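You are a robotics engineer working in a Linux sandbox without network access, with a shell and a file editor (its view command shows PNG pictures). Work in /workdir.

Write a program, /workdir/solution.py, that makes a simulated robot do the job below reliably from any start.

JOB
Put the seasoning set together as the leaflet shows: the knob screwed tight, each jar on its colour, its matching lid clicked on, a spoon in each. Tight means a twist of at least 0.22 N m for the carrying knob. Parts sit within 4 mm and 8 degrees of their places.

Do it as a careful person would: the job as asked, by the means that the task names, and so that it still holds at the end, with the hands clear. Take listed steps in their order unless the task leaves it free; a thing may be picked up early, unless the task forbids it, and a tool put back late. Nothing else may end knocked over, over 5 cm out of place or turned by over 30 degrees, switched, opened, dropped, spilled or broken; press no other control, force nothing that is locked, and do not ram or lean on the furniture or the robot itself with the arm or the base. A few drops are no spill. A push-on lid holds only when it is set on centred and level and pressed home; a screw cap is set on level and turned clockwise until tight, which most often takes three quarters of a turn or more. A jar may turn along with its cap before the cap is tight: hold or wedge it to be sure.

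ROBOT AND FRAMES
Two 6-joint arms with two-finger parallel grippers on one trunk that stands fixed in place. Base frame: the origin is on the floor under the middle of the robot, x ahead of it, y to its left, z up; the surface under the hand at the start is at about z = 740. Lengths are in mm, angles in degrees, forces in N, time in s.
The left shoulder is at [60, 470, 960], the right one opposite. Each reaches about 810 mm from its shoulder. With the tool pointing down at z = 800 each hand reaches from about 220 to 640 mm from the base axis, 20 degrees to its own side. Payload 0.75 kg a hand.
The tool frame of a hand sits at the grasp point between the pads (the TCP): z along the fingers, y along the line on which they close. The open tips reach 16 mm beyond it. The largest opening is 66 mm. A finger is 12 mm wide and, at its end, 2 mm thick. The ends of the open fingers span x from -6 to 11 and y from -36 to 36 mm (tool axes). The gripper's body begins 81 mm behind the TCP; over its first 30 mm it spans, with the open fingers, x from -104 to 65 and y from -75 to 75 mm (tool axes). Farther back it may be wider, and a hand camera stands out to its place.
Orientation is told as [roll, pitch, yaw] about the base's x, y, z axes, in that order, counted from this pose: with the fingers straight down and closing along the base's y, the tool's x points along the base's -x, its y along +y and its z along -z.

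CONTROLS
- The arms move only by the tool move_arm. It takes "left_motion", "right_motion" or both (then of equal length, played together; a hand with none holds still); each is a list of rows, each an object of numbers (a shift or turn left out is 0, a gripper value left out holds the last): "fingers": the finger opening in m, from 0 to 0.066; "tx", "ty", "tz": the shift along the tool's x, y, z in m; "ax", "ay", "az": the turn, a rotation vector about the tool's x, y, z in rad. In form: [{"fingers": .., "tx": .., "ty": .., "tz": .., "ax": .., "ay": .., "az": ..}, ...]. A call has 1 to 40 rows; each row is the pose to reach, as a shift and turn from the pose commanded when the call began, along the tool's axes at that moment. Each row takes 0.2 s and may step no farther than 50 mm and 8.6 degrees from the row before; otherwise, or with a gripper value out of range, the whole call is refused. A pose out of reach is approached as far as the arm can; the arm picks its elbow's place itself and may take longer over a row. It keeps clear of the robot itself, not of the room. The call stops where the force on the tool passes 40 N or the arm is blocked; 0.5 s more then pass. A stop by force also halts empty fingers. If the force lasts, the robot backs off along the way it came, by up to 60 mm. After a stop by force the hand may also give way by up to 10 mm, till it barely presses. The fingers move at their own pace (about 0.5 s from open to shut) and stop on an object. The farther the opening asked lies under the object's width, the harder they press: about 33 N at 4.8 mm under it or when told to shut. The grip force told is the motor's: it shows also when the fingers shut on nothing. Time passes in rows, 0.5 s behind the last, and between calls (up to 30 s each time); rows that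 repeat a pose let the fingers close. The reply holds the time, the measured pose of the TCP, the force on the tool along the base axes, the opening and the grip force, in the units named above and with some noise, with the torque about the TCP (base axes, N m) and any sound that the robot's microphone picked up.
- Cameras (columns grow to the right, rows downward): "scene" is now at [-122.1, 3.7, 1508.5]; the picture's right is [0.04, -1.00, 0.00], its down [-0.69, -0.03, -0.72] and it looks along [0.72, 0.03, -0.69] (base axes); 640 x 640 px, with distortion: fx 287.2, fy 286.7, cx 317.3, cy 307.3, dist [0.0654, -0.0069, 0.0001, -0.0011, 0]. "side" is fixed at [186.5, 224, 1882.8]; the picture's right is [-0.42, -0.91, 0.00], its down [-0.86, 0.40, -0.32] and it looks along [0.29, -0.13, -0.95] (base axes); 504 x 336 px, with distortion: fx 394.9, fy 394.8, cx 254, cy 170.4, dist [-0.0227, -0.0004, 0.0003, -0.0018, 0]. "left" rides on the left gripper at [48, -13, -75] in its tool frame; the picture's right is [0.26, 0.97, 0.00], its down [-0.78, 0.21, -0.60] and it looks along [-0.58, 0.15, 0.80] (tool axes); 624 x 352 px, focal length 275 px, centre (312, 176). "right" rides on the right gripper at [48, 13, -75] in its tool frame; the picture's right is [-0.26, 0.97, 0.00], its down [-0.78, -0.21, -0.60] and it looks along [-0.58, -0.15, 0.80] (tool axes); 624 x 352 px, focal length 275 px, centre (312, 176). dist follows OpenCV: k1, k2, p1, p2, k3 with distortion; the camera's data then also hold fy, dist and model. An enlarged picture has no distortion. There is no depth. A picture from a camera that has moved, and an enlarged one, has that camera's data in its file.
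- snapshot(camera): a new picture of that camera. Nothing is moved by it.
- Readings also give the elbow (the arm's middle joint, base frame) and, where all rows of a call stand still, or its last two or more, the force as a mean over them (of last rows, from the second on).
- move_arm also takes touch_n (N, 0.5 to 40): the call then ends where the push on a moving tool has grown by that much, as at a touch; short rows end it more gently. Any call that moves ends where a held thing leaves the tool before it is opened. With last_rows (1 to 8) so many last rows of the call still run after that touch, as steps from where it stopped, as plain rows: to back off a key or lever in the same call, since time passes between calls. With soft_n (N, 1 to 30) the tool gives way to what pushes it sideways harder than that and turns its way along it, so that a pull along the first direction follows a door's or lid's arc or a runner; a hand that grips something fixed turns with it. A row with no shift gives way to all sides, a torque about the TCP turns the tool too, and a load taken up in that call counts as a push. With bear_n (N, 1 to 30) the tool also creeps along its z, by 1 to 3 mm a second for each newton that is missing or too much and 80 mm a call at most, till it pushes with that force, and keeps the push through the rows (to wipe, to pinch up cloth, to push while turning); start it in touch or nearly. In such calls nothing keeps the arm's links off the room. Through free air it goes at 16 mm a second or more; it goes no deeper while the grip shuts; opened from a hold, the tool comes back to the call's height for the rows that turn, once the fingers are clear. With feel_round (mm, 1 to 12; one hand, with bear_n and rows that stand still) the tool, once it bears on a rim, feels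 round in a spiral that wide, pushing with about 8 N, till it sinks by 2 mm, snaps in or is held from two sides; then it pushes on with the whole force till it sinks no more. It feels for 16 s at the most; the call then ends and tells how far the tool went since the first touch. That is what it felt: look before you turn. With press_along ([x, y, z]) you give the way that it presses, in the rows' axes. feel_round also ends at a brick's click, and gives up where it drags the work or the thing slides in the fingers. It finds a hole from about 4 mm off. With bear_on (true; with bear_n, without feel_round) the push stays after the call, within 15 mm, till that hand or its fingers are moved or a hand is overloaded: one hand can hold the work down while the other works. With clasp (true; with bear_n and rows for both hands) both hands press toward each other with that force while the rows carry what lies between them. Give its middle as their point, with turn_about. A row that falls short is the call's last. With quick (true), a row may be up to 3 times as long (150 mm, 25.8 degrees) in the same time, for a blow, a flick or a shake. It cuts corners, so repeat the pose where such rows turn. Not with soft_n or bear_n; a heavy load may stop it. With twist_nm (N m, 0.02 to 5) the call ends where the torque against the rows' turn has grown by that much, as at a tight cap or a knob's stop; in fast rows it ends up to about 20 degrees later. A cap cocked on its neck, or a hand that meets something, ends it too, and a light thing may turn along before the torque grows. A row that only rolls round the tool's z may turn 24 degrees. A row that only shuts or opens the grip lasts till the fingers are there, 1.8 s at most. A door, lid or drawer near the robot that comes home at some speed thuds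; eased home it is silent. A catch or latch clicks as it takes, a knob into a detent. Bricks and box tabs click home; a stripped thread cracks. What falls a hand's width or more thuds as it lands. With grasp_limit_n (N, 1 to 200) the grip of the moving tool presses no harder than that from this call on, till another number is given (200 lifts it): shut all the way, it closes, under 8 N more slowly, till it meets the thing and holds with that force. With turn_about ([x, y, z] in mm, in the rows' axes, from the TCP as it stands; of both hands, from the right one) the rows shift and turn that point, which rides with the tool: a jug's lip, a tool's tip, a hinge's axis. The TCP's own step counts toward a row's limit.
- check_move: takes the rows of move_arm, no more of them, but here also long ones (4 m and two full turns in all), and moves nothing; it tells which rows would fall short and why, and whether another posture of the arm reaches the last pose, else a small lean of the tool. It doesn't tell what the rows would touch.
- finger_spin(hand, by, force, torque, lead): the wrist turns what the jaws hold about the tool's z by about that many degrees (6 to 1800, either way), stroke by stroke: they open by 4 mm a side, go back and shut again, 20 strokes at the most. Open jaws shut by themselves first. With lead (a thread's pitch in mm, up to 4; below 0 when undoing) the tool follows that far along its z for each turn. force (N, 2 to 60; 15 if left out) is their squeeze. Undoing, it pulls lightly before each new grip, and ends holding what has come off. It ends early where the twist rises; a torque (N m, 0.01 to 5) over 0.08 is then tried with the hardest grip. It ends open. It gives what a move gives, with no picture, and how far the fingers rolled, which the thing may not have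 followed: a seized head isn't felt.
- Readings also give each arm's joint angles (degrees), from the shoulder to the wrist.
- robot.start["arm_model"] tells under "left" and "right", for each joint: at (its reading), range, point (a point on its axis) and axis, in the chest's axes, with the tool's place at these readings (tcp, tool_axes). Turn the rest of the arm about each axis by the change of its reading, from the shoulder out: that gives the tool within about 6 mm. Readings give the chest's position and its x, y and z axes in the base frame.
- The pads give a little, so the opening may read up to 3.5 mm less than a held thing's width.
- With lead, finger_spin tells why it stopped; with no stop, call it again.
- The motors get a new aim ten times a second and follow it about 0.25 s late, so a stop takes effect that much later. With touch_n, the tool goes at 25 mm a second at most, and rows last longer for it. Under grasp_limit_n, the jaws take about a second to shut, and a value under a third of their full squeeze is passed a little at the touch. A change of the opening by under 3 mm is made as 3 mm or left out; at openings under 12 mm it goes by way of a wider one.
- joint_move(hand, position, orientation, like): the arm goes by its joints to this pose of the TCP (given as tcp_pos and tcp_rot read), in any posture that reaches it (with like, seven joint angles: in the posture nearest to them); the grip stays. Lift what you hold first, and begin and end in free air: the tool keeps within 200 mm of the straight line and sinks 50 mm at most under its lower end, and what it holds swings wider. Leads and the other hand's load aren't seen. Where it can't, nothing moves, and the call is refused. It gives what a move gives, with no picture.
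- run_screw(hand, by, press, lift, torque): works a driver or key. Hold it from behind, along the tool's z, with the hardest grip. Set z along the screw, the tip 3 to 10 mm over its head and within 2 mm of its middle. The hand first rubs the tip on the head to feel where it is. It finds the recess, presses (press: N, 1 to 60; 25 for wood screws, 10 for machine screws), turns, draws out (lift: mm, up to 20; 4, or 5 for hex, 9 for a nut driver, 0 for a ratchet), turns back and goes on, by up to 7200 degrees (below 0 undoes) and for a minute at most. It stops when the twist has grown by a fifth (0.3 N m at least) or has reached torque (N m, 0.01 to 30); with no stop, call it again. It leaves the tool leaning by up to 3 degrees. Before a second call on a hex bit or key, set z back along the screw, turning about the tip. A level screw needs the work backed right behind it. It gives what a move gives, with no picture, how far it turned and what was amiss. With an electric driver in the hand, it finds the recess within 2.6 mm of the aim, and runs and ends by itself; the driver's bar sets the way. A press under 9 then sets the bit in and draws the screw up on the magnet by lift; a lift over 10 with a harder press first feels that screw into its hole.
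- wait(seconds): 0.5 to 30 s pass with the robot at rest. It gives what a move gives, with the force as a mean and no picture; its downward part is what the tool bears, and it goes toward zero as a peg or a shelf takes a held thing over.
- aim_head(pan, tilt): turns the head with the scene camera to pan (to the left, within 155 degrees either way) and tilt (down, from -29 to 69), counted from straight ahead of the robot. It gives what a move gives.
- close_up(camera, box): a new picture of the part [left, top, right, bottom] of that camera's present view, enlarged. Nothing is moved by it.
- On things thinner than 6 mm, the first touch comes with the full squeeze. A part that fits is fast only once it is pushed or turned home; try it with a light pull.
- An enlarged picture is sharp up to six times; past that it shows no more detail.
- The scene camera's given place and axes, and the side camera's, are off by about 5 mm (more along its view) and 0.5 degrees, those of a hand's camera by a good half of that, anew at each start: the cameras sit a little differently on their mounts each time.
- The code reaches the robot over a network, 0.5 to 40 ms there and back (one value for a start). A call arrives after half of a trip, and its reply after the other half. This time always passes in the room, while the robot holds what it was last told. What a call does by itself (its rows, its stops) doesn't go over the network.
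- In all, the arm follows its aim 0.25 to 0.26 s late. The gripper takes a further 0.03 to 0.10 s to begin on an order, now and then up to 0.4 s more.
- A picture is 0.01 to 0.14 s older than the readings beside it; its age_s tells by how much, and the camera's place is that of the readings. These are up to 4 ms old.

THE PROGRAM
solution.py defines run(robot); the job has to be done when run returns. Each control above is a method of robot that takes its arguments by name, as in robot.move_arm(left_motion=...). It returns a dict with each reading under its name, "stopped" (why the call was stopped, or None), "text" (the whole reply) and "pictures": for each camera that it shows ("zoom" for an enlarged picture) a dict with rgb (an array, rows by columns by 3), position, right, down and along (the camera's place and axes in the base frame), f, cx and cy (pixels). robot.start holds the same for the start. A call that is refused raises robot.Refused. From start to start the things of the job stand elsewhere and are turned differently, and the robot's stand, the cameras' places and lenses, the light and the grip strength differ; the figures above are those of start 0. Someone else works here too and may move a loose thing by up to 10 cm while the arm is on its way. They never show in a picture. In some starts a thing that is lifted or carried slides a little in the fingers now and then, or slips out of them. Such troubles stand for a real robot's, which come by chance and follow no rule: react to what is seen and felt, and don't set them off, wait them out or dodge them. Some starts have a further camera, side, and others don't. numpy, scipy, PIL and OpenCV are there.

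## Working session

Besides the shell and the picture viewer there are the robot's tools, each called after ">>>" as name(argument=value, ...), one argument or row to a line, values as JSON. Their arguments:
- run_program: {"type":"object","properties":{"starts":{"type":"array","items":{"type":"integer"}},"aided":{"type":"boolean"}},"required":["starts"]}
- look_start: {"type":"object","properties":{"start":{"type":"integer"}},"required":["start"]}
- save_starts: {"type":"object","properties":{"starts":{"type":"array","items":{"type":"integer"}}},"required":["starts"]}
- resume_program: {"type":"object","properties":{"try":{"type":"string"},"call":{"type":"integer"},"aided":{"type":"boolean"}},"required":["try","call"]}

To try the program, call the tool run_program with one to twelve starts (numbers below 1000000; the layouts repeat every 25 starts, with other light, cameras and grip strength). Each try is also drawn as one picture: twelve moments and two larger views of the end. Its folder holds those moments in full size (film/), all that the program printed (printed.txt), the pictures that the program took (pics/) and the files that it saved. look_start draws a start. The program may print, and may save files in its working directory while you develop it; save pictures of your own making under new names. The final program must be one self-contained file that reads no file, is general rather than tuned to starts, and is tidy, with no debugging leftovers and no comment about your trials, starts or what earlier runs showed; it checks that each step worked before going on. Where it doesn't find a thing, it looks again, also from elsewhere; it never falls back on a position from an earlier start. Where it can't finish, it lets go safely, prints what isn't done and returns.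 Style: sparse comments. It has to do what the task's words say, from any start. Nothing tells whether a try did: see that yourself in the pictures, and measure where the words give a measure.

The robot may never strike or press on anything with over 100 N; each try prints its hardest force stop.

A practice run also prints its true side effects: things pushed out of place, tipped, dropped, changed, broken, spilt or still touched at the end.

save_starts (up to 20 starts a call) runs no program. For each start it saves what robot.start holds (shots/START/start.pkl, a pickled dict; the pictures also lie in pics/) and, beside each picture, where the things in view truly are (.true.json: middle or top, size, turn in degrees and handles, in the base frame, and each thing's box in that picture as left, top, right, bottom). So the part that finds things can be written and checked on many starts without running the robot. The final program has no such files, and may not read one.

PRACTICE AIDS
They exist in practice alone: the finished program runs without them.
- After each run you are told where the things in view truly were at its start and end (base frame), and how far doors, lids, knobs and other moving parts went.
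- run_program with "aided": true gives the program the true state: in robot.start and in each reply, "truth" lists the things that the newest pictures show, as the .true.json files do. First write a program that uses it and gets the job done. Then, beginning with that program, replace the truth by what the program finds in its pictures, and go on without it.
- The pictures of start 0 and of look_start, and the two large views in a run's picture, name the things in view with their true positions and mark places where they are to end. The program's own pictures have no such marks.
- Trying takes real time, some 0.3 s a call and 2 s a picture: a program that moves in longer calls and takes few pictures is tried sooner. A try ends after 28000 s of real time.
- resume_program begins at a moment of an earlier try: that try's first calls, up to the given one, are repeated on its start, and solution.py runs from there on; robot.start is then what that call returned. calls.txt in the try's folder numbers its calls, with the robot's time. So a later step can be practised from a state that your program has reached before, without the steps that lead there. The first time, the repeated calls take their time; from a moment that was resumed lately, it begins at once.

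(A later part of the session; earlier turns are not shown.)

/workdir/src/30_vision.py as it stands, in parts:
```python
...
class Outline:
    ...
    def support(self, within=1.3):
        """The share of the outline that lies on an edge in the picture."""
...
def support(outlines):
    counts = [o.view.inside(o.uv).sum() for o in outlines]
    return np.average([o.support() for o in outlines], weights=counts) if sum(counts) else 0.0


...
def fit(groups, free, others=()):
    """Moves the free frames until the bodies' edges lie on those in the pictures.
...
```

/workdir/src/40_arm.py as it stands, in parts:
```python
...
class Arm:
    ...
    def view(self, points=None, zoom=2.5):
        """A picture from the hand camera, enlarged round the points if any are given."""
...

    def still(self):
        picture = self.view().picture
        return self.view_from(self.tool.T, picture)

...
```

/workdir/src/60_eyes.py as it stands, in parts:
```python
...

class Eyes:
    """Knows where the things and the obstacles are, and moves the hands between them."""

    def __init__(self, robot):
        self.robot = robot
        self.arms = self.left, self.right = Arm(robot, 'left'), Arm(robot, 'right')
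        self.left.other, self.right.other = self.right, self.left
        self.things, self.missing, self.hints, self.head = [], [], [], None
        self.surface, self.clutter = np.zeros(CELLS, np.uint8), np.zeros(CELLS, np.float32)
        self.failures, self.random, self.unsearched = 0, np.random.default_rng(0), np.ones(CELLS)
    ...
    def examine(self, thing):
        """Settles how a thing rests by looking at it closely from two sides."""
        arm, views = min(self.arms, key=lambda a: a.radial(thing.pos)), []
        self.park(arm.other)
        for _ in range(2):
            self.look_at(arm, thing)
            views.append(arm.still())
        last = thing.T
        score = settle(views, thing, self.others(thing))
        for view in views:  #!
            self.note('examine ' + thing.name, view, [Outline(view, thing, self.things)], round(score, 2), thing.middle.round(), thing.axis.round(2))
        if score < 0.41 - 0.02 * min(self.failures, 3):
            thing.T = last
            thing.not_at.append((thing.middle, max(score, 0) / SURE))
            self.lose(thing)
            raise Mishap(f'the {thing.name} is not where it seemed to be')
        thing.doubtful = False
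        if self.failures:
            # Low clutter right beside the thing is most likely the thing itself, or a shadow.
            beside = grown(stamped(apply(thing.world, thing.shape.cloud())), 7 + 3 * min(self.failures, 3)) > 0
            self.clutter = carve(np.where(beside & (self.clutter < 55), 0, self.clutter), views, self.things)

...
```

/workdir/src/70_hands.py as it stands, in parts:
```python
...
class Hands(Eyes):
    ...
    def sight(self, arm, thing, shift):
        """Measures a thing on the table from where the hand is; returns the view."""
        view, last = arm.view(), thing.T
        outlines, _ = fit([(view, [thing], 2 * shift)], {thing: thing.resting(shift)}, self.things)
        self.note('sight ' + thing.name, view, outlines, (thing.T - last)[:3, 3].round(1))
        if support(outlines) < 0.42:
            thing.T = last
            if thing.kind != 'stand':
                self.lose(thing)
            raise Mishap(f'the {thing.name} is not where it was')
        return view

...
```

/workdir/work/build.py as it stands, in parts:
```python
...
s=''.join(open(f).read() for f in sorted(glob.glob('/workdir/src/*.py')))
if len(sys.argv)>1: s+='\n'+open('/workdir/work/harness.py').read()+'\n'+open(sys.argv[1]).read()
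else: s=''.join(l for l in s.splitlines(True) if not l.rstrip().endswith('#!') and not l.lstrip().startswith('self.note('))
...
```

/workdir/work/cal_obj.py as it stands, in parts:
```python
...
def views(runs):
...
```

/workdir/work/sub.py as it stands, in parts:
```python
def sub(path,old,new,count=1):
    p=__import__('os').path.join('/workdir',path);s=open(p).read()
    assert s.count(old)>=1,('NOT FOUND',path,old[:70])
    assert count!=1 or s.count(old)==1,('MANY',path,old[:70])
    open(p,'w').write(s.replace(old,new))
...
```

```bash
cd /workdir; sed -n 300,530p src/80_job*; cat src/35_search.py
```

```text
                self.measure_skew(arm)
            arm.move(pivot @ flat(0, 0, turn, 0) @ beside[side], 8)
            arm.lift(50)
            self.measure_skew(arm)
        raise Mishap('the guard does not stay over the seats')

    def regrip_knob(self, knob, start=-160):
        """Turns the open hand back and shuts it centred on the knob; tells how far the knob has yet to go."""
        arm = self.right

        def grasp():
            return np.r_[arm.ik(pose(apply(knob.world, (0, 0, 32)), TOOL_DOWN))[:5], start]

        if not arm.synced or norm(arm.tool.pos - knob.middle) > 30:
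            self.travel(arm, shifted(arm.fk(grasp()), 40 * UP), opening('knob', 0.8))
            arm.move(arm.fk(grasp()), 10)
        arm.roll(start, 22)
        view = arm.view()
        if self.track(view, self.stand, 20) < 0.45:
            raise Mishap('the stand does not look as it should')
        free = {**self.level_stand(), knob: freedom((0.2, 0.2, 1.5), (0.3, 0.3, 0))}
        fit([(view, self.built(), 0)], free, self.things)
        outlines = [Outline(view, b, self.things) for b in self.built()]  #!
        self.note('knob', view, outlines, knob.T[:3, 3].round(1), round(self.skew(), 1))
        for _ in range(2):
            arm.follow([grasp()])
            arm.trim()
        arm.follow([grasp()])
        self.note('centred', None, None, arm.miss().round(1))
        arm.grip(0)
        arm.hold = 'knob'
        if not self.holds(arm):
            raise Mishap('the fingers missed the knob')
        return knob.T[2, 3] - LEVELS['knob'][0]

    def let_go_of_knob(self):
        arm = self.right
        arm.load = 0
        arm.rest()
        arm.grip(opening('knob', 0.8))

    def tighten(self):
        """Turns the snug knob on in small steps; tells the greatest twist that it took."""
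        arm, twists = self.right, [0]
        while max(twists) < TIGHT and len(twists) < 16:
            arm.roll(arm.goal[5] + 4, 3)
            twists.append(arm.twist)
        self.note('twists', None, None, np.round(twists, 2), arm.miss().round(1), arm.width)
        return max(twists)

    def screw(self, knob):
        """Screws the knob down stroke by stroke, bearing on the stand so that it does not turn along."""
        arm, snug, tries = self.right, False, 0
        if knob.parent is not self.stand:
            self.square_guard()
            self.bring(knob, self.stand, [arm], (0,))
            self.release(arm, self.stand)
            knob.T = flat(0, 0, 0, knob.T[2, 3])
        for _ in range(20):
            left = self.regrip_knob(knob)
            if abs(self.skew()) > (3 if snug else 2) and left < 2.6:
                self.let_go_of_knob()
                if left < 0.7:
                    self.regrip_knob(knob, 0)
                    arm.press(10)
                    arm.roll(-150, 9)
                    self.let_go_of_knob()
                self.square_guard()
                snug = False
                continue
            arm.press(PRESSES[tries % len(PRESSES)])
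            if snug:
                twist = self.tighten()
                snug, self.tight = twist > 0.2, twist > max(TIGHT - 0.05 * tries, 0.28)
                tries += snug
            else:
                snug = arm.roll(160, 9 if left < 2 else 14, twist_nm=0.15)
            self.note('stroke', None, None, round(left, 1), round(arm.twist, 2), round(arm.q[5]), round(heading(self.stand.T[:3, 0]), 1), arm.miss().round(1))
            self.let_go_of_knob()
            if self.tight:
                arm.lift(40)
                self.track(arm.view(), self.stand, 20)
                return self.confirm(arm, knob, flat(0, 0, 0, LEVELS['knob'][0]))
        raise Mishap('the knob does not get tight')

    def seat(self, jar):
        arm, place, _ = self.bring(jar, self.stand, [self.right])
        self.sink(arm, place, (9, 4), (-2, 2))
        self.leave(arm, place)

    def cap(self, lid):
        """Sets the lid on its jar and presses harder and harder until it is heard to snap."""
        arm = self.right
        arm.clicked = False
        _, place, _ = self.bring(lid, self.parts[lid.colour + ' jar'], [arm])
        for force in (6, 11, 16, 20):
            stopped = arm.press(force)
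            self.note('press', None, None, force, arm.miss(lid.T[:3, 3]).round(1), self.robot.last['right_ft_force'], arm.clicked)
            if arm.clicked:
                return self.leave(arm, place)
            if stopped:
                break
        arm.load = 0
        arm.rest()
        raise Mishap(f'the {lid.name} does not snap on')

    def add_spoon(self, lid):
        loose = self.locate(*[s for s in self.spoons if self.stand not in s.chain()])
        spoon = min(loose, key=lambda s: self.left.radial(s.pos))
        arm, place, _ = self.bring(spoon, lid, [self.right], TILTS)
        self.sink(arm, place, (35, 5), (24, 5), (12, 5))
        arm.trim(apply(spoon.T, 50 * UP))
        self.sink(arm, place, (0, 3))
        self.leave(arm, place)

    def review(self):
        """Looks the finished set over once more."""
        self.park(self.left)
        for spoon in [t for t in self.built() if t.kind == 'spoon']:
            self.look_at(self.right, spoon)
            self.confirm(self.right, spoon, spoon.T)

    def steps(self):
        """What is left to do, in the leaflet's order."""
        built, lids = self.built(), [self.parts[colour + ' lid'] for colour in COLOURS]
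        stack = [self.parts[name] for name in ('short spacer', 'guard', 'long spacer')]
        jars = [self.parts[colour + ' jar'] for colour in COLOURS]
        return ([('finding the stand', self.look_round)] * (not self.seats)
                + [('finding the parts', self.gather)] * (not self.gathered)
                + [('moving the stand', self.bring_stand)] * (not self.stationed)
                + [(t.name, lambda t=t: self.thread(t)) for t in stack if t not in built]
                + [('knob', lambda: self.screw(self.parts['knob']))] * (not self.tight)
                + [(t.name, lambda t=t: self.seat(t)) for t in jars if t not in built]
                + [(t.name, lambda t=t: self.cap(t)) for t in lids if t not in built]
                + [(f'spoon in the {t.colour} jar', lambda t=t: self.add_spoon(t)) for t in lids
                   if len(self.group(t)) < 2])

    def check_landing(self, thing):
        """Sees whether a part that left the fingers near its place has dropped into it."""
        arm, place, scores = self.right, thing.place, []
        rests = backed(place.T, -{'knob': 7.5, 'lid': 2}.get(thing.kind, 0))
        self.park(arm.other)
        self.missing.remove(thing)
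        self.things.append(thing)
        thing.T, thing.parent = rests, place.parent
        with contextlib.suppress(Mishap):
            for _ in range(2):
                self.look_at(arm, thing)
                if thing is self.guard:
                    self.measure_skew(arm)
                view, (colour, shape) = arm.view(), next(iter(thing.looks.items()))
                score = self.inspect(view, thing)[thing]
                score += shown([view], colour, apply(thing.world, shape.core_and_halo()[0]), self.others(thing)) / 2
                scores.append(score * (norm((thing.T - rests)[:3, 3]) < 6.5 and angle_between(thing.T[:3, 2], UP) < 7))
                thing.T = pose(rests[:3, 3], rot(2, heading(thing.T[:3, 0])))
        self.note('landing', None, None, thing.name, np.round(scores, 2))
        if sum(scores) < 1.4:
            return self.lose(thing)
        thing.doubtful = False
        if thing.kind == 'lid':
            thing.attach(place.parent if arm.clicked else None)

    def recover(self):
        """Frees the hands after a mishap and looks at how things stand."""
        for arm in self.arms:
            if arm.held and not self.holds(arm):
                self.lose(arm.held)
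                arm.held = None
            arm.load = WEIGHTS.get(arm.hold, 0) if arm.held else 0
            if arm.hold and not arm.held and 2 < arm.width < GRIPS[arm.hold][2] + 5:
                arm.grip(opening(arm.hold, 0.6))
        for arm in self.arms:
            if not arm.held and norm(arm.tool.pos - arm.other.tool.pos) < 130 and arm.tool.pos[2] > TABLE + 200:
                arm.move(self.stand_off(arm, arm.fk(arm.goal)), 20)
        for arm in self.arms:
            if arm.held:
                self.park(arm.other)
                self.put_aside(arm)
        for thing in list(self.missing):
            if thing.place and thing.lost_at is not None and norm((thing.lost_at - thing.place.pos)[:2]) < 100:
                self.check_landing(thing)
        if self.seats:
            self.survey()
        far = self.right.radial(self.stand.pos) > 540 or self.left.radial(self.stand.pos) > 720
        if self.seats and far and self.parts['long spacer'] not in self.built():
            self.stationed = False

    def assemble(self):
        """Works through the steps, trying each again after mishaps; tells whether all were done."""
        failures, upset = collections.Counter(), False
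        while max(failures.values(), default=0) < 10:
            name, step = (self.steps() + [('the last check', self.review)])[0]
            self.failures = failures[name]
            try:
                if upset:
                    self.recover()
                else:
                    step()
                    self.passed(name)  #!
                    if step == self.review:
                        return True
                upset = False
            except Exception as mishap:
                self.failed(mishap)  #!
                print(f'Trouble with {name}: {mishap}.')
                failures[name] += 1
                upset = True
        return False

    def withdraw(self):
        """Puts down what is still held, and takes the hands away."""
        for _ in range(3):
            with contextlib.suppress(Mishap, self.robot.Refused):
                if any(arm.held for arm in self.arms):
                    self.recover()
                return self.park(*self.arms)


def run(robot):
    job = Job(robot)
    done = job.assemble()
    job.withdraw()
    print('The set is assembled.' if done else f'Not done: {", ".join(n for n, _ in job.steps()) or "the last check"}.')
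# ---------------------------------------------------------------- finding things

AREA = np.array([[170.0, -590.0], [790.0, 610.0]])
FOUND, SURE = 0.44, 0.6


def shown(views, colour, points, others=(), alike=()):
    """The share of the points that show the colour, of those not behind the others nor before what is alike."""
    found = seen = 0
    for view in views:
        uv, sight = view.project(points), 1
        if others:
            sight = view.visible(points, others, -1.0) & view.visible(view.on_level(uv, TABLE), alike, -1.5)
        found = found + (sample(view.colours[colour], uv) * sight).sum(-1)
        seen = seen + (sample(view.colours['clear'], uv) * sight).sum(-1)
    return found / (seen + 0.15 * points.shape[-2])


def likeness(views, thing, T, others=(), count=60):
    """How much more the thing's colours show on it than round it, were it at T."""
    total = 0
    for colour, shape in thing.looks.items():
        core, halo = (apply(T, points) for points in shape.core_and_halo(count))
        alike = [o for o in others if colour in o.looks]
        alike += [Frame(o.world, None, SEAT_PATCHES) for o in others if colour in COLOURS and o.kind == 'stand']
        total = total + shown(views, colour, core, others, alike) - 0.7 * shown(views, colour, halo, others, alike)
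    return total / len(thing.looks)


def overlap(thing, others):
    """How deep the thing reaches into any of the others; below zero where it touches none."""
    points = apply(thing.world, thing.shape.cloud(max(thing.shape.radius / 8, 2.0)))
    return -min([30.0] + [o.shape.distance(apply(inv(o.world), points)).min() for o in others
                         if norm(o.middle - thing.middle) < o.shape.radius + thing.shape.radius])


def refine(views, thing, others, shift=8.0, turn=None):
    """Fits a thing to the views, resting unless a turn is given; tells how well its edges and colours then agree."""
    points = apply(thing.world, thing.shape.cloud(15.0))
    views = [v for v in views if sample(v.colours['clear'], v.project(points)).any()]
    free = {v.camera.parent: freedom(2.5, 0.1) for v in views[1:]}
    free[thing] = (thing.unturned(adjoint(pose(thing.shape.middle)) @ freedom(shift, turn)) if turn
                   else thing.resting(shift))
    outlines, _ = fit([(v, [thing], shift) for v in views], free, others)
    faint = 0.66 if thing.kind == 'jar' else 1
    return float(np.sqrt(support(outlines) * max(likeness(views, thing, thing.world, others, 400), 0) / faint))


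def candidates(views, thing, stances, spots, step, others):
    """The few poses of the thing, in these stances on these spots, that its colours and edges speak for most."""
    thing.T = stances[0]
    colour, shape = next(iter(thing.looks.items()))
    stances = shifted(stances, -apply(stances, shape.middle) * (1, 1, 0))
    probes = apply(stances[::len(stances) // 3 + 2], shape.core_and_halo()[0][:8])
    spots = spots[np.max([shown(views, colour, points + spots[:, None]) for points in probes], 0) > 0.2]
    poses = shifted(stances[:, None], spots)
    scores, poses = np.concatenate([likeness(views, thing, row) for row in poses]), poses.reshape(-1, 4, 4)
    best = np.argsort(-scores)[:3000]
    scores[best] = likeness(views, thing, poses[best], count=400)
    marks = apply(poses, thing.shape.middle + np.outer((-0.3, 0.3), UP) * thing.shape.hi[2]).reshape(-1, 6)
    rough = []
    for _ in range(200):
        if scores.max(initial=0) < max([0.1] + [0.8 * r[0] for r in rough]):
            break
        i = np.argmax(scores)
        scores[norm(marks - marks[i]) < 4 * step] = 0
        thing.T = poses[i]
        if overlap(thing, others) < 4 + step / 2:
            edges = np.mean([Outline(view, thing).support(step * view.scale(thing.pos)) for view in views])
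            rough.append((likeness(views, thing, thing.T, others) * thing.odds() * (0.2 + 0.8 * edges), thing.T))
    rough.sort(key=lambda r: -r[0])
    return [T for score, T in rough[:5] if score > max(0.6 * rough[0][0], 0.03)]


def search(views, thing, others, surface):
    """Looks for the thing all over the table; leaves it at the best match and tells how good that is."""
    step = max(3.0, thing.shape.radius / 14)
    spots = np.stack(np.meshgrid(*(np.arange(a, b, step) for a, b in AREA.T), [TABLE]), -1).reshape(-1, 3)
    spots = spots[grown(surface, 12)[cells(spots)] > 0]
    for board in others:
        if board.kind in ('peg board', 'stand', 'guard') and thing.kind not in PERIODS:
            hi = board.shape.boxes[0][1]
            spots[np.all(np.abs(apply(inv(board.world), spots)[:, :2]) < hi[:2], 1), 2] = board.pos[2] + hi[2]
    best = 0.0, thing.T
    for way, stances in enumerate(thing.stances()):
        usual = way == 0 or thing.kind == 'spoon'
        for thing.T in candidates(views, thing, stances, spots, step, others) if usual or best[0] < SURE else ():
            if thing.kind in PERIODS:
                fit([(view, [thing], 5 * step) for view in views], {thing: thing.resting(1.5 * step)}, others)
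            score = refine(views, thing, others, 1.5 * step) * (1 if usual else 0.85) * thing.odds()
            if score > best[0] and overlap(thing, others) < 5:
                best = score, thing.T
    score, thing.T = best
    return score


def settle(views, thing, others):
    """Finds how a thing near its supposed place stands, lies or leans; tells how good the match is."""
    stable, k = np.concatenate(thing.stances())[:, :3, :3], np.arange(201)
    steps, rim = np.array(list(itertools.product((0, -1, 1), repeat=3))), thing.shape.cloud(6.0)
    tool, last = views[1].camera.parent, views[1].camera.parent.T

    def trial(T):
        thing.T, tool.T = T, last
        for shift in (5, 2):
            score = refine(views, thing, others, shift, 2 * shift)
        inside = overlap(thing, others)
        sunk = max(TABLE - apply(thing.T, rim)[:, 2].min(), inside)
        leaning = np.abs(np.arccos(stable[:, 2, 2]) / DEG - angle_between(thing.axis, UP)).min() > 10
        score -= (0.15 if inside < -6 and thing.kind != 'spoon' else 0.06) if leaning else -0.04 * thing.upright
        return score - 0.02 * max(sunk - 4, 0) - 0.012 * np.clip(-sunk - 5, 0, 10), thing.T

    turns = np.concatenate([stable, rot(2, 137.5 * k) @ rot(1, np.arccos(1 - k / 100) / DEG)])
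    poses, each = pose(thing.middle, turns) @ pose(-thing.shape.middle), np.arange(len(turns))
    results, tool.T = [trial(thing.T)], last
    for size in (16, 12, 8, 6, 4, 2, 2):
        trials, thing.T = shifted(poses[:, None], size * steps), poses[-1]
        sunk = TABLE - apply(poses, rim)[..., 2].min(1, keepdims=True) - size * steps[:, 2]
        scores = likeness(views, thing, trials) - 0.03 * np.maximum(sunk - 2, 0) - 0.001 * np.abs(sunk)
        poses, scores = trials[each, scores.argmax(1)], scores.max(1)
    scores[0] = 1
    for k in range(70):
        if k >= 30 and max(r[0] for r in results) > SURE:
            break
        among = (each < len(stable)) == (k < 18)
        i = np.argmax(np.where(among, scores, -2))
        if scores[i] > -1:
            scores[among & (angle_between(turns[:, :, 2], turns[i, :, 2]) < 22)] = -1
            results.append(trial(poses[i]))
    flip = pose(thing.shape.opaque.middle, rot(0, 180)) @ pose(-thing.shape.opaque.middle)
    results.append(trial(max(results, key=lambda r: r[0])[1] @ flip))
    score, thing.T = max(results, key=lambda r: r[0])
    if thing.axis[2] > 0.98 and thing.pos[2] < TABLE + 4 and thing.kind != 'spoon':
        thing.T = flat(*thing.middle[:2])
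    return score
```

```bash
cd /workdir; cat work/e_zoom.py; cat work/e12.py; cat work/sub.py; grep -n "def crop" -A14 src/*.py; cat src/50_room.py
```

```text
def experiment(robot):
    job=restore(robot,'/workdir/runs/064_start137/cp_finding_the_stand.pkl')
    thing=job.parts['short spacer']; T0=thing.T.copy()
    for name,shift in (('true',(0,0,0)),('false1',(-125,-10,0)),('false2',(-120,-640,0))):
        start=shifted(T0,shift); thing.T=start
        arm=min(job.arms,key=lambda a:a.radial(thing.pos)); job.park(arm.other)
        plain,zoom=[],[]
        for k in range(5 if name=='true' else 3):
            job.failures=k
            job.look_at(arm,thing)
            plain.append(arm.still())
            pts=thing.middle+np.array(list(itertools.product((-30,30),repeat=3)))
            zoom.append(arm.view_from(arm.tool.T,arm.view(pts).picture))
        for k in range(len(plain)-1):
            for tag,vs in (('plain',plain),('zoom',zoom)):
                views=vs[k:k+2]; keep=[v.camera.parent.T for v in views]
                thing.T=start
                s=settle(views,thing,job.others(thing))
                print(name,k,tag,round(s,2),thing.middle.round(),thing.axis.round(2),round(views[0].f), [round(Outline(v,thing,job.things).support(),2) for v in views], round(likeness(views,thing,thing.world,job.others(thing),400),2))
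                for v in views: job.note(f'{name} {tag}',v,[Outline(v,thing,job.things)])
                job.robot.n+=1
                for v,T in zip(views,keep): v.camera.parent.T=T
def experiment(robot):
    job=Job(Counted(robot));done=job.assemble();job.withdraw();print('done' if done else [n for n,_ in job.steps()],f'real {time.time()-T0:.0f}')
def sub(path,old,new,count=1):
    p=__import__('os').path.join('/workdir',path);s=open(p).read()
    assert s.count(old)>=1,('NOT FOUND',path,old[:70])
    assert count!=1 or s.count(old)==1,('MANY',path,old[:70])
    open(p,'w').write(s.replace(old,new))
def between(path,a,b,new):
    p=__import__('os').path.join('/workdir',path);s=open(p).read();i=s.index(a);j=s.index(b,i) if b else len(s)
    open(p,'w').write(s[:i]+new+s[j:])
src/30_vision.py:28:def crop(uv, size, zoom):
src/30_vision.py-29-    """The box, shaped like the picture and inside it, that holds these pixels."""
src/30_vision.py-30-    size = np.array(size)
src/30_vision.py-31-    lo, hi = np.clip(uv.min(0), 0, size), np.clip(uv.max(0), 0, size)
src/30_vision.py-32-    span = np.round(size * np.clip(((hi - lo) / size).max(), 1 / zoom, 1))
src/30_vision.py-33-    corner = np.clip((lo + hi - span) // 2, 0, size - span)
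src/30_vision.py-34-    return [int(v) for v in np.r_[corner, corner + span]]
src/30_vision.py-35-
src/30_vision.py-36-
src/30_vision.py-37-def mosaic(tiles, f=1200.0):
src/30_vision.py-38-    """Joins enlarged parts of one camera's view into one picture."""
src/30_vision.py-39-    corners = np.array([[(np.array(c) - (t['cx'], t['cy'])) * f / t['f'] for c in ((0, 0), t['rgb'].shape[1::-1])]
src/30_vision.py-40-                        for t in tiles])
src/30_vision.py-41-    lo = corners[:, 0].min(0)
src/30_vision.py-42-    width, height = (corners[:, 1].max(0) - lo).astype(int)
# ---------------------------------------------------------------- room to move in

CELL, CORNER, CELLS = 2.0, np.array([60.0, -800.0]), (440, 800)
MARGINS, TALLEST = np.array([0, 2, 4, 8, 12, 18, 26]), 250
GRID = np.dstack([CORNER + CELL * np.indices(CELLS).transpose(1, 2, 0), np.full(CELLS, TABLE)])
CENTRAL = np.array(list(itertools.product(range(320, 660, 10), range(-320, 460, 10), [TABLE])))
TRUNK = Frame(pose(), None, Shape().box((-200, -600, 700), (140, 600, 912)))
# Heights to keep above: beyond the work area, round the shoulders, and over the robot's own body.
SURROUNDINGS = np.float32(np.select([(GRID[..., 0] > 820) | (np.abs(GRID[..., 1]) > 720),
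                                     norm(np.abs(GRID[..., :2]) - (60, 470)) < 112,
                                     GRID[..., 0] < 144, GRID[..., 0] < 184], [200, 185, 175, 98]))


def cells(points):
    index = ((points[..., :2] - CORNER) / CELL + 0.5).astype(int)
    return np.clip(index[..., 0], 0, CELLS[0] - 1), np.clip(index[..., 1], 0, CELLS[1] - 1)


def grown(image, radius):
    size = 2 * int(round(radius)) + 1
    return cv2.dilate(image, cv2.getStructuringElement(cv2.MORPH_ELLIPSE, (size, size)))


def stamped(points):
    heights = np.zeros(CELLS, np.float32)
    np.maximum.at(heights, cells(points), (points[:, 2] - TABLE).astype(np.float32))
    return cv2.morphologyEx(heights, cv2.MORPH_CLOSE, np.ones((3, 3)))


def bare_table(view):
    """The largest table-coloured part of the picture that no sharp edge divides.

    The head sees the whole table, which a row of things may cut up: there all large central parts count.
    """
    contrast = np.sqrt(blur(view.tensor[..., 0] + view.tensor[..., 2], 1.2))
    table = np.uint8((view.colours['table'] > 0.5) & (contrast < 0.012 + 1.5 * np.median(contrast)))
    _, labels, stats, _ = cv2.connectedComponentsWithStats(cv2.erode(table, np.ones((5, 5))))
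    areas = np.r_[0, stats[1:, cv2.CC_STAT_AREA]]
    kept = [np.argmax(areas)]
    if view.camera.parent is None:
        u, v = np.clip(view.project(CENTRAL), 0, view.size - 1).astype(int).T
        kept += [k for k in np.unique(labels[v, u]) if areas[k] > 0.06 * areas.max()]
    return grown(np.float32(np.isin(labels, kept)), 5)


def unexplained(clutter, things):
    """The clutter without the patches that lie close round these things."""
    count, patches = cv2.connectedComponents(np.uint8(clutter > 0))
    near = grown(stamped(np.vstack([apply(t.world, t.shape.cloud()) for t in things])), 20) > 0
    return clutter * np.isin(patches, [k for k in range(1, count) if near[patches == k].mean() < 0.85])


def empty(views, points):
    """Whether bare table shows through the points in any of the views."""
    return np.any([(sample(bare_table(v), v.project(points)) > 0.8) & ((points - v.camera.pos) @ v.camera.axis > 20)
                   for v in views], 0)


def carve(clutter, views, things):
    """Lowers the clutter to the greatest heights that the views allow."""
    heights, levels = clutter[::2, ::2].copy(), np.arange(0, TALLEST + 1, 10)
    odd = heights > 0
    above = empty(views, GRID[::2, ::2][odd][:, None] + levels[:, None] * UP)
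    heights[odd] = np.minimum(heights[odd], np.where(above.any(1), levels[above.argmax(1)], TALLEST))
    heights *= cv2.morphologyEx(np.uint8(heights > 0), cv2.MORPH_OPEN, np.ones((7, 7)))
    return unexplained(np.kron(heights, np.ones((2, 2), np.float32)), things)


def table_top(overview):
    bare = empty([overview], GRID)
    return cv2.fillConvexPoly(np.uint8(bare), cv2.convexHull(np.argwhere(bare)[:, ::-1].astype(np.int32)), 1)


def map_clutter(overview, views, things):
    """The heights of the unknown things on the table."""
    points = GRID[::2, ::2]
    odd = (sample(overview.colours['clear'], overview.project(points)) > 0.9) & ~empty([overview], points)
    odd &= cv2.erode(table_top(overview)[::2, ::2], np.ones((5, 5))) > 0
    odd[odd] = overview.visible(points[odd], things, -9.0, glass=False)
    return carve(np.kron(np.float32(TALLEST * odd), np.ones((2, 2), np.float32)), [overview, *views], things)


class Relief:
    """Heights above the table, grown by each of the margins. All below them counts as solid."""

    def __init__(self, heights):
        self.heights, layers = heights, []
        for margin, step in zip(MARGINS, np.diff(MARGINS, prepend=0)):
            heights = grown(heights, step / CELL)
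            layers.append(np.where(heights > 0, heights + 0.8 * margin, 1.0) + TABLE)
        self.layers = np.stack(layers, -1).astype(np.float32)

    def headroom(self, points):
        """How far each set of points could sink and still keep well away from everything, the table included."""
        return (points[..., 2] - np.maximum(self.layers[..., -2][cells(points)], TABLE + 17)).min(-1)

    def open(self, points):
        return self.headroom(points) > 0

    def clearance(self, points):
        """The largest margin that each set of points keeps; below zero for a collision."""
        kept = (points[..., 2:] > self.layers[cells(points)]).all(-2).sum(-1)
        return np.r_[-5, MARGINS][kept]
```

```bash
cd /workdir; ls runs | tail -5; cat runs/065*/printed.txt | head -40; grep -n "short spacer" runs/064_start137/log.txt | head -60
```

```text
064_start134
064_start135
064_start136
064_start137
065_start137
true 0 plain 0.47 [361. 168. 746.] [1.   0.02 0.03] 275 [0.57, 0.63] 0.36
true 0 zoom 0.64 [361. 168. 747.] [ 1.   -0.02  0.05] 686 [0.65, 0.69] 0.6
true 1 plain 0.51 [360. 169. 747.] [ 1.   -0.02  0.05] 275 [0.67, 0.22] 0.43
true 1 zoom 0.6 [360. 168. 749.] [ 1.   -0.02  0.04] 645 [0.72, 0.5] 0.6
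true 2 plain 0.58 [361. 168. 747.] [ 1.   -0.04  0.05] 275 [0.44, 0.17] 0.46
true 2 zoom 0.6 [361. 169. 749.] [ 1.   -0.02  0.03] 686 [0.6, 0.3] 0.54
true 3 plain 0.53 [362. 165. 752.] [ 0.98  0.11 -0.17] 275 [0.4, 0.17] 0.58
true 3 zoom 0.59 [361. 168. 747.] [-1.  0. -0.] 686 [0.61, 0.58] 0.59
false1 0 plain 0.3 [214. 156. 787.] [ 0.25 -0.97  0.01] 275 [0.25, 0.06] 0.38
false1 0 zoom 0.22 [237. 166. 751.] [ 0.25 -0.97  0.02] 672 [0.12, 0.03] 0.15
false1 1 plain 0.26 [220. 190. 751.] [ 0.07 -0.99 -0.08] 275 [0.2, 0.18] 0.3
false1 1 zoom 0.25 [185. 148. 750.] [ 0.7   0.07 -0.71] 686 [0.4, 0.01] 0.44
false2 0 plain 0.32 [ 237. -508.  754.] [-1.    0.03  0.07] 275 [0.26, 0.08] 0.21
false2 0 zoom 0.17 [ 231. -488.  747.] [-0.97  0.26  0.  ] 686 [0.06, 0.15] 0.09
false2 1 plain 0.34 [ 232. -499.  752.] [-0.28 -0.96  0.07] 275 [0.55, 0.31] 0.27
false2 1 zoom 0.25 [ 238. -478.  752.] [-0.52 -0.85  0.01] 657 [0.16, 0.04] 0.11
18:[14] found short spacer 0.69 [347. 168. 749.] 0.52
36:[59] examine short spacer 0.43 0.38 [361. 172. 752.] [-0.98  0.18 -0.05]
37:[59] examine short spacer 0.31 0.38 [361. 172. 752.] [-0.98  0.18 -0.05]
45:[84] found short spacer 0.45 [ 709. -591.  749.] 0.49
46:[88] examine short spacer 0.28 0.36 [ 720. -602.  745.] [ 1.    0.01 -0.02]
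47:[88] examine short spacer 0.28 0.36 [ 720. -602.  745.] [ 1.    0.01 -0.02]
105:[205] hint short spacer [ 780. -224.  749.] 0.43
106:[209] examine short spacer 0.5 0.35 [ 833. -219.  751.] [ 1.    0.09 -0.01]
107:[209] examine short spacer 0.3 0.35 [ 833. -219.  751.] [ 1.    0.09 -0.01]
108:** FAILED Mishap('the short spacer is not where it seemed to be')
125:[262] hint short spacer [ 234. -489.  750.] 0.45
126:[266] examine short spacer 0.21 0.34 [ 216. -456.  749.] [ 0.84 -0.53 -0.08]
127:[266] examine short spacer 0.29 0.34 [ 216. -456.  749.] [ 0.84 -0.53 -0.08]
128:** FAILED Mishap('the short spacer is not where it seemed to be')
145:[319] hint short spacer [599. 598. 748.] 0.42
146:[323] examine short spacer 0.28 0.08 [567. 652. 752.] [ 0.79 -0.62 -0.05]
147:[323] examine short spacer 0.13 0.08 [567. 652. 752.] [ 0.79 -0.62 -0.05]
148:** FAILED Mishap('the short spacer is not where it seemed to be')
152:[342] found short spacer 0.67 [579. 541. 748.] 0.55
153:[346] examine short spacer 0.2 0.04 [563. 554. 756.] [0.02 0.1  0.99]
154:[346] examine short spacer 0.09 0.04 [563. 554. 756.] [0.02 0.1  0.99]
155:** FAILED Mishap('the short spacer is not where it seemed to be')
164:[377] found short spacer 0.69 [223. 161. 750.] 0.51
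165:[381] examine short spacer 0.07 0.38 [221. 152. 750.] [-0.81  0.59  0.01]
166:[381] examine short spacer 0.6 0.38 [221. 152. 750.] [-0.81  0.59  0.01]
167:[381] fetch short spacer None
168:[381] relocate short spacer left short spacer foot 21.1
169:[383] sight short spacer 0.4 [ -2.  -15.7  -0.6]
170:** FAILED Mishap('the short spacer is not where it was')
173:[392] found short spacer 0.73 [360. 168. 748.] 0.54
174:[396] examine short spacer 0.67 0.51 [366. 171. 747.] [1.   0.01 0.08]
175:[396] examine short spacer 0.57 0.51 [366. 171. 747.] [1.   0.01 0.08]
176:[396] fetch short spacer None
177:[396] relocate short spacer left short spacer 12.1
178:[398] sight short spacer 0.43 [-2.1 -7.4 -0.6]
186:[400] sight short spacer 0.37 [-1.3 -0.5  2.6]
187:** FAILED Mishap('the short spacer is not where it was')
190:[410] found short spacer 0.68 [360. 168. 748.] 0.52
191:[414] examine short spacer 0.64 0.62 [361. 168. 748.] [ 1.   -0.05  0.06]
192:[414] examine short spacer 0.62 0.62 [361. 168. 748.] [ 1.   -0.05  0.06]
193:[414] fetch short spacer None
194:[414] relocate short spacer left short spacer 11.5
195:[416] sight short spacer 0.46 [ 1.8 -4.  -0.2]
203:[418] sight short spacer 0.47 [-1.1 -0.9  1.5]
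204:[421] gripped short spacer 15.7 [ 0.6 -0.4  1.1]
205:[423] hold short spacer 0.6 [0.1 0.1 0.2 0.1 0.5 0. ] [0.79 0.71]
206:[426] hold short spacer 0.65 [ 0.  -0.1  0.2 -0.   0.2 -0. ] [0.81 0.67]
207:[430] fetch short spacer ('right', 1.8, array([ 0.14,  0.11, -0.98]))
208:[434] sight short spacer 0.61 [-0.2 -2.6 -0.5]
212:[436] sight short spacer 0.54 [-0.3  0.2 -0.7]
213:[439] gripped short spacer 16.0 [0.2 0.4 0.4]
214:[441] hold short spacer 0.73 [-0.5 -0.3  0.2  0.6 -0.7 -0. ] [0.9  0.76]
215:[443] hold short spacer 0.68 [-0.   0.1 -0.1  0.5 -0.5  0. ] [0.88 0.72]
217:[446] measure short spacer 0.84 0.66 [ 0.1  1.5  1.4  0.1 -0.4 -0.1]
218:[446] measure short spacer 0.78 0.61 [ 0.1  1.5  1.4  0.1 -0.4 -0.1]
221:[450] measure short spacer 0.86 0.64 [ 0.8  1.1  0.5 -0.3 -0.   0.1]
222:[450] measure short spacer 0.76 0.66 [ 0.8  1.1  0.5 -0.3 -0.   0.1]
228:[458] inspect short spacer 0.83 0.59 0.59 [-3.2 -1.   1.2 -0.  -0.2  0. ]
```

```bash
cd /workdir; cp -r src /tmp/src_bak_1555; python3 - <<'E'
import sys; sys.path.insert(0,'/workdir/work')
from sub import *
sub('src/40_arm.py','''    def still(self):
        picture = self.view().picture
''','''    def still(self, points=None):
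        picture = self.view(points).picture
''')
sub('src/60_eyes.py','''class Eyes:
''','''def close_round(thing):
    """Points to enlarge a picture round, if the thing is too small to be made out otherwise."""
    if thing.kind == 'short spacer':
        return thing.middle + list(itertools.product((-30, 30), repeat=3))


class Eyes:
''')
sub('src/60_eyes.py','''            views.append(arm.still())
        last = thing.T
''','''            views.append(arm.still(close_round(thing)))
        last = thing.T
''')
sub('src/70_hands.py','''        view, last = arm.view(), thing.T
        outlines, _ = fit([(view, [thing], 2 * shift)]''','''        view, last = arm.view(None if thing.upright else close_round(thing)), thing.T
        outlines, _ = fit([(view, [thing], 2 * shift)]''')
sub('src/70_hands.py','''        if support(outlines) < 0.42:
            thing.T = last
            if thing.kind != 'stand':''','''        if support(outlines) < 0.42 - 0.02 * min(self.failures, 3):
            thing.T = last
            if thing.kind != 'stand':''')
E
python3 work/build.py work/e12.py
```

```text
(no output)
```

>>> run_program(
  starts=[137,134,138,139,150,151],
  aided=true,
)

```text
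start 137: the program ran to its end; ended at 1487 s after 881 calls; force stops 0; side effects: none; picture: runs/066_start137/film.png
truly, at the start (base frame, mm): seasoning stand base middle [567.0, -78.0, 815.0], turned -100.0 degrees; short spacer middle [358.0, 165.0, 748.0], turned 89.0 degrees; jar guard middle [493.0, 126.0, 754.0], turned -89.0 degrees; long spacer middle [638.0, 137.0, 775.0], turned -12.0 degrees; red spoon jar middle [346.0, -216.0, 775.0], turned -58.0 degrees; stopper spoon middle [593.0, 307.0, 756.0], turned -169.0 degrees; yellow spoon jar middle [522.0, -224.0, 775.0], turned 111.0 degrees; stopper spoon middle [307.0, 233.0, 755.0], turned 35.0 degrees; green spoon jar middle [444.0, -328.0, 775.0], turned 65.0 degrees; stopper spoon middle [415.0, 322.0, 756.0], turned 90.0 degrees; blue spoon jar middle [628.0, -287.0, 775.0], turned -151.0 degrees; stopper spoon middle [325.0, 344.0, 755.0], turned 62.0 degrees; carrying knob middle [395.0, -114.0, 756.0], turned -171.0 degrees; red jar lid middle [472.0, -491.0, 747.0], turned 0.0 degrees; yellow jar lid middle [252.0, -97.0, 747.0], turned -61.0 degrees; green jar lid middle [532.0, -399.0, 747.0], turned -80.0 degrees
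truly, at the end (base frame, mm): seasoning stand base middle [375.0, -101.0, 815.0], turned -127.0 degrees; jar guard middle [374.0, -101.0, 794.0], turned -126.0 degrees; long spacer middle [375.0, -101.0, 843.0], turned -63.0 degrees; red spoon jar middle [365.0, -40.0, 788.0], turned -148.0 degrees; stopper spoon middle [434.0, -90.0, 813.0], turned -27.0 degrees; yellow spoon jar middle [314.0, -110.0, 788.0], turned 127.0 degrees; stopper spoon middle [314.0, -111.0, 813.0], turned 21.0 degrees; green spoon jar middle [383.0, -160.0, 788.0], turned 111.0 degrees; stopper spoon middle [384.0, -160.0, 813.0], turned 39.0 degrees; blue spoon jar middle [434.0, -91.0, 788.0], turned -30.0 degrees; stopper spoon middle [365.0, -41.0, 813.0], turned 90.0 degrees; carrying knob middle [375.0, -101.0, 894.0], turned 172.0 degrees; red jar lid middle [365.0, -40.0, 821.0], turned 136.0 degrees; yellow jar lid middle [314.0, -110.0, 821.0], turned -128.0 degrees; green jar lid middle [383.0, -160.0, 821.0], turned -124.0 degrees; blue jar lid middle [434.0, -91.0, 821.0], turned 125.0 degrees
Trouble with short spacer: the fingers missed the short spacer.
  [160] Trouble with knob: the knob is not where it was.
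  [316] Trouble with spoon in the blue jar: the fingers missed the spoon.
  [811] done real 1559

start 134: the program ran to its end; ended at 1450 s after 857 calls; force stops 0; side effects: none; picture: runs/066_start134/film.png
truly, at the start (base frame, mm): seasoning stand base middle [629.0, -101.0, 815.0], turned 100.0 degrees; short spacer middle [714.0, 218.0, 751.0], turned 146.0 degrees; jar guard middle [490.0, 129.0, 754.0], turned -179.0 degrees; long spacer middle [492.0, -26.0, 775.0], turned 62.0 degrees; red spoon jar middle [589.0, -426.0, 775.0], turned -19.0 degrees; stopper spoon middle [352.0, 357.0, 755.0], turned -155.0 degrees; yellow spoon jar middle [403.0, -72.0, 775.0], turned 20.0 degrees; green spoon jar middle [568.0, -312.0, 775.0], turned 104.0 degrees; stopper spoon middle [297.0, 151.0, 755.0], turned 21.0 degrees; blue spoon jar middle [418.0, -187.0, 775.0], turned -91.0 degrees; stopper spoon middle [730.0, 367.0, 755.0], turned 141.0 degrees; carrying knob middle [352.0, 269.0, 756.0], turned -29.0 degrees; red jar lid middle [398.0, -455.0, 747.0], turned -102.0 degrees; yellow jar lid middle [498.0, -474.0, 747.0], turned 53.0 degrees; green jar lid middle [335.0, -194.0, 747.0], turned -85.0 degrees; blue jar lid middle [432.0, -338.0, 747.0], turned 19.0 degrees
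truly, at the end (base frame, mm): seasoning stand base middle [394.0, -123.0, 815.0], turned -171.0 degrees; short spacer middle [394.0, -124.0, 769.0], turned -3.0 degrees; jar guard middle [394.0, -123.0, 794.0], turned 98.0 degrees; long spacer middle [394.0, -123.0, 843.0], turned 57.0 degrees; red spoon jar middle [431.0, -74.0, 788.0], turned -123.0 degrees; stopper spoon middle [430.0, -74.0, 813.0], turned -54.0 degrees; yellow spoon jar middle [344.0, -87.0, 788.0], turned -32.0 degrees; stopper spoon middle [358.0, -172.0, 813.0], turned -49.0 degrees; green spoon jar middle [359.0, -172.0, 788.0], turned 128.0 degrees; stopper spoon middle [344.0, -88.0, 813.0], turned 26.0 degrees; blue spoon jar middle [443.0, -159.0, 788.0], turned 13.0 degrees; stopper spoon middle [443.0, -159.0, 813.0], turned -11.0 degrees; carrying knob middle [394.0, -123.0, 894.0], turned 3.0 degrees; red jar lid middle [431.0, -74.0, 821.0], turned 154.0 degrees; yellow jar lid middle [344.0, -87.0, 821.0], turned -154.0 degrees; green jar lid middle [359.0, -172.0, 821.0], turned 88.0 degrees
Trouble with moving the stand: the blue jar has been moved.
  [68] Trouble with spoon in the blue jar: the spoon cannot be passed to the other hand.
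  [783] done real 1538

start 138: the program ran to its end; ended at 1319 s after 797 calls; force stops 0; side effects: none; picture: runs/066_start138/film.png
truly, at the start (base frame, mm): seasoning stand base middle [529.0, -70.0, 815.0], turned 2.0 degrees; short spacer middle [299.0, 11.0, 751.0], turned -10.0 degrees; jar guard middle [450.0, 135.0, 754.0], turned -170.0 degrees; long spacer middle [541.0, 435.0, 775.0], turned 29.0 degrees; red spoon jar middle [608.0, -243.0, 775.0], turned -1.0 degrees; stopper spoon middle [610.0, 205.0, 756.0], turned -97.0 degrees; yellow spoon jar middle [384.0, -259.0, 775.0], turned 3.0 degrees; stopper spoon middle [617.0, 386.0, 755.0], turned 133.0 degrees; green spoon jar middle [298.0, -333.0, 775.0], turned -35.0 degrees; stopper spoon middle [597.0, 95.0, 756.0], turned 42.0 degrees; blue spoon jar middle [505.0, -228.0, 775.0], turned -120.0 degrees; stopper spoon middle [281.0, 402.0, 755.0], turned -30.0 degrees; carrying knob middle [249.0, 92.0, 756.0], turned 98.0 degrees; red jar lid middle [374.0, -76.0, 747.0], turned 3.0 degrees; yellow jar lid middle [425.0, -364.0, 747.0], turned 4.0 degrees; green jar lid middle [287.0, -95.0, 747.0], turned 79.0 degrees
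truly, at the end (base frame, mm): seasoning stand base middle [386.0, -123.0, 815.0], turned 39.0 degrees; short spacer middle [386.0, -123.0, 769.0], turned -23.0 degrees; jar guard middle [386.0, -123.0, 794.0], turned -142.0 degrees; long spacer middle [386.0, -123.0, 843.0], turned -52.0 degrees; red spoon jar middle [379.0, -182.0, 788.0], turned 16.0 degrees; stopper spoon middle [325.0, -116.0, 813.0], turned -84.0 degrees; yellow spoon jar middle [447.0, -130.0, 788.0], turned 125.0 degrees; stopper spoon middle [447.0, -130.0, 813.0], turned 40.0 degrees; green spoon jar middle [394.0, -62.0, 788.0], turned -131.0 degrees; stopper spoon middle [393.0, -62.0, 813.0], turned 67.0 degrees; blue spoon jar middle [325.0, -116.0, 788.0], turned -126.0 degrees; stopper spoon middle [378.0, -182.0, 813.0], turned 97.0 degrees; carrying knob middle [386.0, -123.0, 894.0], turned 48.0 degrees; red jar lid middle [379.0, -182.0, 821.0], turned -12.0 degrees; yellow jar lid middle [447.0, -130.0, 821.0], turned -48.0 degrees; green jar lid middle [394.0, -62.0, 821.0], turned 29.0 degrees
Trouble with moving the stand: the green lid is not where it was.
  [75] done real 1361

start 139: the program ran to its end; ended at 1333 s after 796 calls; force stops 0; side effects: none; picture: runs/066_start139/film.png
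truly, at the start (base frame, mm): seasoning stand base middle [504.0, -57.0, 815.0], turned -88.0 degrees; short spacer middle [269.0, 307.0, 751.0], turned -89.0 degrees; jar guard middle [495.0, 179.0, 754.0], turned -91.0 degrees; long spacer middle [307.0, 262.0, 775.0], turned 35.0 degrees; red spoon jar middle [289.0, -98.0, 775.0], turned -165.0 degrees; stopper spoon middle [586.0, 330.0, 755.0], turned -172.0 degrees; yellow spoon jar middle [322.0, -396.0, 775.0], turned 52.0 degrees; stopper spoon middle [409.0, 396.0, 755.0], turned -133.0 degrees; green spoon jar middle [386.0, -231.0, 775.0], turned -160.0 degrees; stopper spoon middle [634.0, 231.0, 756.0], turned 73.0 degrees; blue spoon jar middle [536.0, -313.0, 775.0], turned -161.0 degrees; stopper spoon middle [617.0, 145.0, 755.0], turned -2.0 degrees; carrying knob middle [370.0, 221.0, 756.0], turned -94.0 degrees; red jar lid middle [285.0, -258.0, 747.0], turned 1.0 degrees; yellow jar lid middle [446.0, -443.0, 747.0], turned 63.0 degrees; green jar lid middle [646.0, -126.0, 747.0], turned 168.0 degrees
truly, at the end (base frame, mm): seasoning stand base middle [392.0, -108.0, 815.0], turned -36.0 degrees; jar guard middle [391.0, -108.0, 794.0], turned 144.0 degrees; long spacer middle [391.0, -107.0, 843.0], turned 52.0 degrees; red spoon jar middle [332.0, -117.0, 788.0], turned 166.0 degrees; stopper spoon middle [400.0, -168.0, 813.0], turned 39.0 degrees; yellow spoon jar middle [400.0, -167.0, 788.0], turned 106.0 degrees; stopper spoon middle [331.0, -117.0, 813.0], turned -84.0 degrees; green spoon jar middle [452.0, -97.0, 788.0], turned -103.0 degrees; stopper spoon middle [451.0, -98.0, 813.0], turned 54.0 degrees; blue spoon jar middle [380.0, -48.0, 788.0], turned 112.0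 degrees; stopper spoon middle [380.0, -49.0, 813.0], turned 74.0 degrees; carrying knob middle [392.0, -108.0, 894.0], turned -159.0 degrees; red jar lid middle [332.0, -117.0, 821.0], turned 123.0 degrees; yellow jar lid middle [400.0, -167.0, 821.0], turned 109.0 degrees; green jar lid middle [452.0, -97.0, 821.0], turned -109.0 degrees; blue jar lid middle [380.0, -48.0, 821.0], turned 98.0 degrees
Trouble with red lid: the red lid is not where it was.
  [489] done real 1454

start 150: the program ran to its end; ended at 1437 s after 866 calls; force stops 0; side effects: none; picture: runs/066_start150/film.png
truly, at the start (base frame, mm): seasoning stand base middle [511.0, -15.0, 815.0], turned -89.0 degrees; short spacer middle [308.0, -146.0, 751.0], turned -127.0 degrees; jar guard middle [517.0, 187.0, 754.0], turned -4.0 degrees; long spacer middle [343.0, -76.0, 775.0], turned 94.0 degrees; red spoon jar middle [432.0, -365.0, 775.0], turned 132.0 degrees; stopper spoon middle [563.0, 540.0, 755.0], turned -12.0 degrees; yellow spoon jar middle [343.0, 2.0, 775.0], turned 177.0 degrees; stopper spoon middle [420.0, 459.0, 756.0], turned 104.0 degrees; green spoon jar middle [683.0, -83.0, 775.0], turned -24.0 degrees; stopper spoon middle [633.0, 348.0, 756.0], turned -24.0 degrees; blue spoon jar middle [622.0, -203.0, 775.0], turned -167.0 degrees; stopper spoon middle [675.0, 294.0, 755.0], turned -111.0 degrees; carrying knob middle [375.0, 78.0, 756.0], turned -19.0 degrees; red jar lid middle [525.0, -178.0, 747.0], turned 104.0 degrees; yellow jar lid middle [331.0, -388.0, 747.0], turned -106.0 degrees; green jar lid middle [637.0, -342.0, 747.0], turned 119.0 degrees
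truly, at the end (base frame, mm): seasoning stand base middle [401.0, -108.0, 815.0], turned -87.0 degrees; jar guard middle [401.0, -108.0, 794.0], turned -88.0 degrees; long spacer middle [401.0, -108.0, 843.0], turned 68.0 degrees; red spoon jar middle [357.0, -68.0, 788.0], turned 105.0 degrees; stopper spoon middle [360.0, -153.0, 813.0], turned -61.0 degrees; yellow spoon jar middle [359.0, -152.0, 788.0], turned 165.0 degrees; stopper spoon middle [357.0, -68.0, 813.0], turned 116.0 degrees; green spoon jar middle [445.0, -149.0, 788.0], turned -36.0 degrees; stopper spoon middle [445.0, -148.0, 813.0], turned -29.0 degrees; blue spoon jar middle [441.0, -64.0, 788.0], turned -6.0 degrees; stopper spoon middle [442.0, -64.0, 813.0], turned -26.0 degrees; carrying knob middle [401.0, -108.0, 894.0], turned -47.0 degrees; red jar lid middle [357.0, -68.0, 821.0], turned -140.0 degrees; yellow jar lid middle [359.0, -152.0, 821.0], turned 174.0 degrees; green jar lid middle [445.0, -149.0, 821.0], turned -157.0 degrees; blue jar lid middle [441.0, -64.0, 821.0], turned -4.0 degrees
Trouble with blue jar: the blue jar is not where it was.
  [484] Trouble with spoon in the yellow jar: the spoon cannot be put down as it is held.
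  [701] done real 1513

start 151: the program ran to its end; ended at 1273 s after 791 calls; force stops 0; side effects: none; picture: runs/066_start151/film.png
truly, at the start (base frame, mm): seasoning stand base middle [535.0, -48.0, 815.0], turned 21.0 degrees; short spacer middle [395.0, 107.0, 751.0], turned 85.0 degrees; jar guard middle [535.0, 181.0, 754.0], turned 86.0 degrees; long spacer middle [652.0, 329.0, 775.0], turned 82.0 degrees; red spoon jar middle [587.0, -206.0, 775.0], turned -98.0 degrees; stopper spoon middle [366.0, 26.0, 755.0], turned -153.0 degrees; yellow spoon jar middle [334.0, -173.0, 775.0], turned -168.0 degrees; stopper spoon middle [368.0, 199.0, 756.0], turned -20.0 degrees; green spoon jar middle [443.0, -207.0, 775.0], turned 65.0 degrees; stopper spoon middle [518.0, 380.0, 756.0], turned 23.0 degrees; blue spoon jar middle [351.0, -62.0, 775.0], turned 97.0 degrees; stopper spoon middle [413.0, 238.0, 755.0], turned -168.0 degrees; carrying knob middle [300.0, 5.0, 756.0], turned 178.0 degrees; red jar lid middle [382.0, -333.0, 747.0], turned 36.0 degrees; yellow jar lid middle [289.0, -450.0, 747.0], turned 9.0 degrees; green jar lid middle [427.0, -417.0, 747.0], turned 97.0 degrees
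truly, at the end (base frame, mm): seasoning stand base middle [386.0, -110.0, 815.0], turned 45.0 degrees; short spacer middle [386.0, -110.0, 769.0], turned 70.0 degrees; jar guard middle [385.0, -109.0, 794.0], turned 134.0 degrees; long spacer middle [386.0, -109.0, 843.0], turned 21.0 degrees; red spoon jar middle [385.0, -169.0, 788.0], turned -75.0 degrees; stopper spoon middle [385.0, -168.0, 813.0], turned -22.0 degrees; yellow spoon jar middle [447.0, -109.0, 788.0], turned -71.0 degrees; stopper spoon middle [446.0, -109.0, 813.0], turned 74.0 degrees; green spoon jar middle [385.0, -49.0, 788.0], turned -10.0 degrees; stopper spoon middle [385.0, -49.0, 813.0], turned 20.0 degrees; blue spoon jar middle [325.0, -108.0, 788.0], turned 74.0 degrees; stopper spoon middle [325.0, -108.0, 813.0], turned -94.0 degrees; carrying knob middle [386.0, -110.0, 894.0], turned 73.0 degrees; red jar lid middle [385.0, -169.0, 821.0], turned -32.0 degrees; yellow jar lid middle [447.0, -109.0, 821.0], turned -37.0 degrees; green jar lid middle [385.0, -49.0, 821.0], turned -129.0 degrees
Trouble with blue lid: the blue lid is not where it was.
  [566] done real 1335
```

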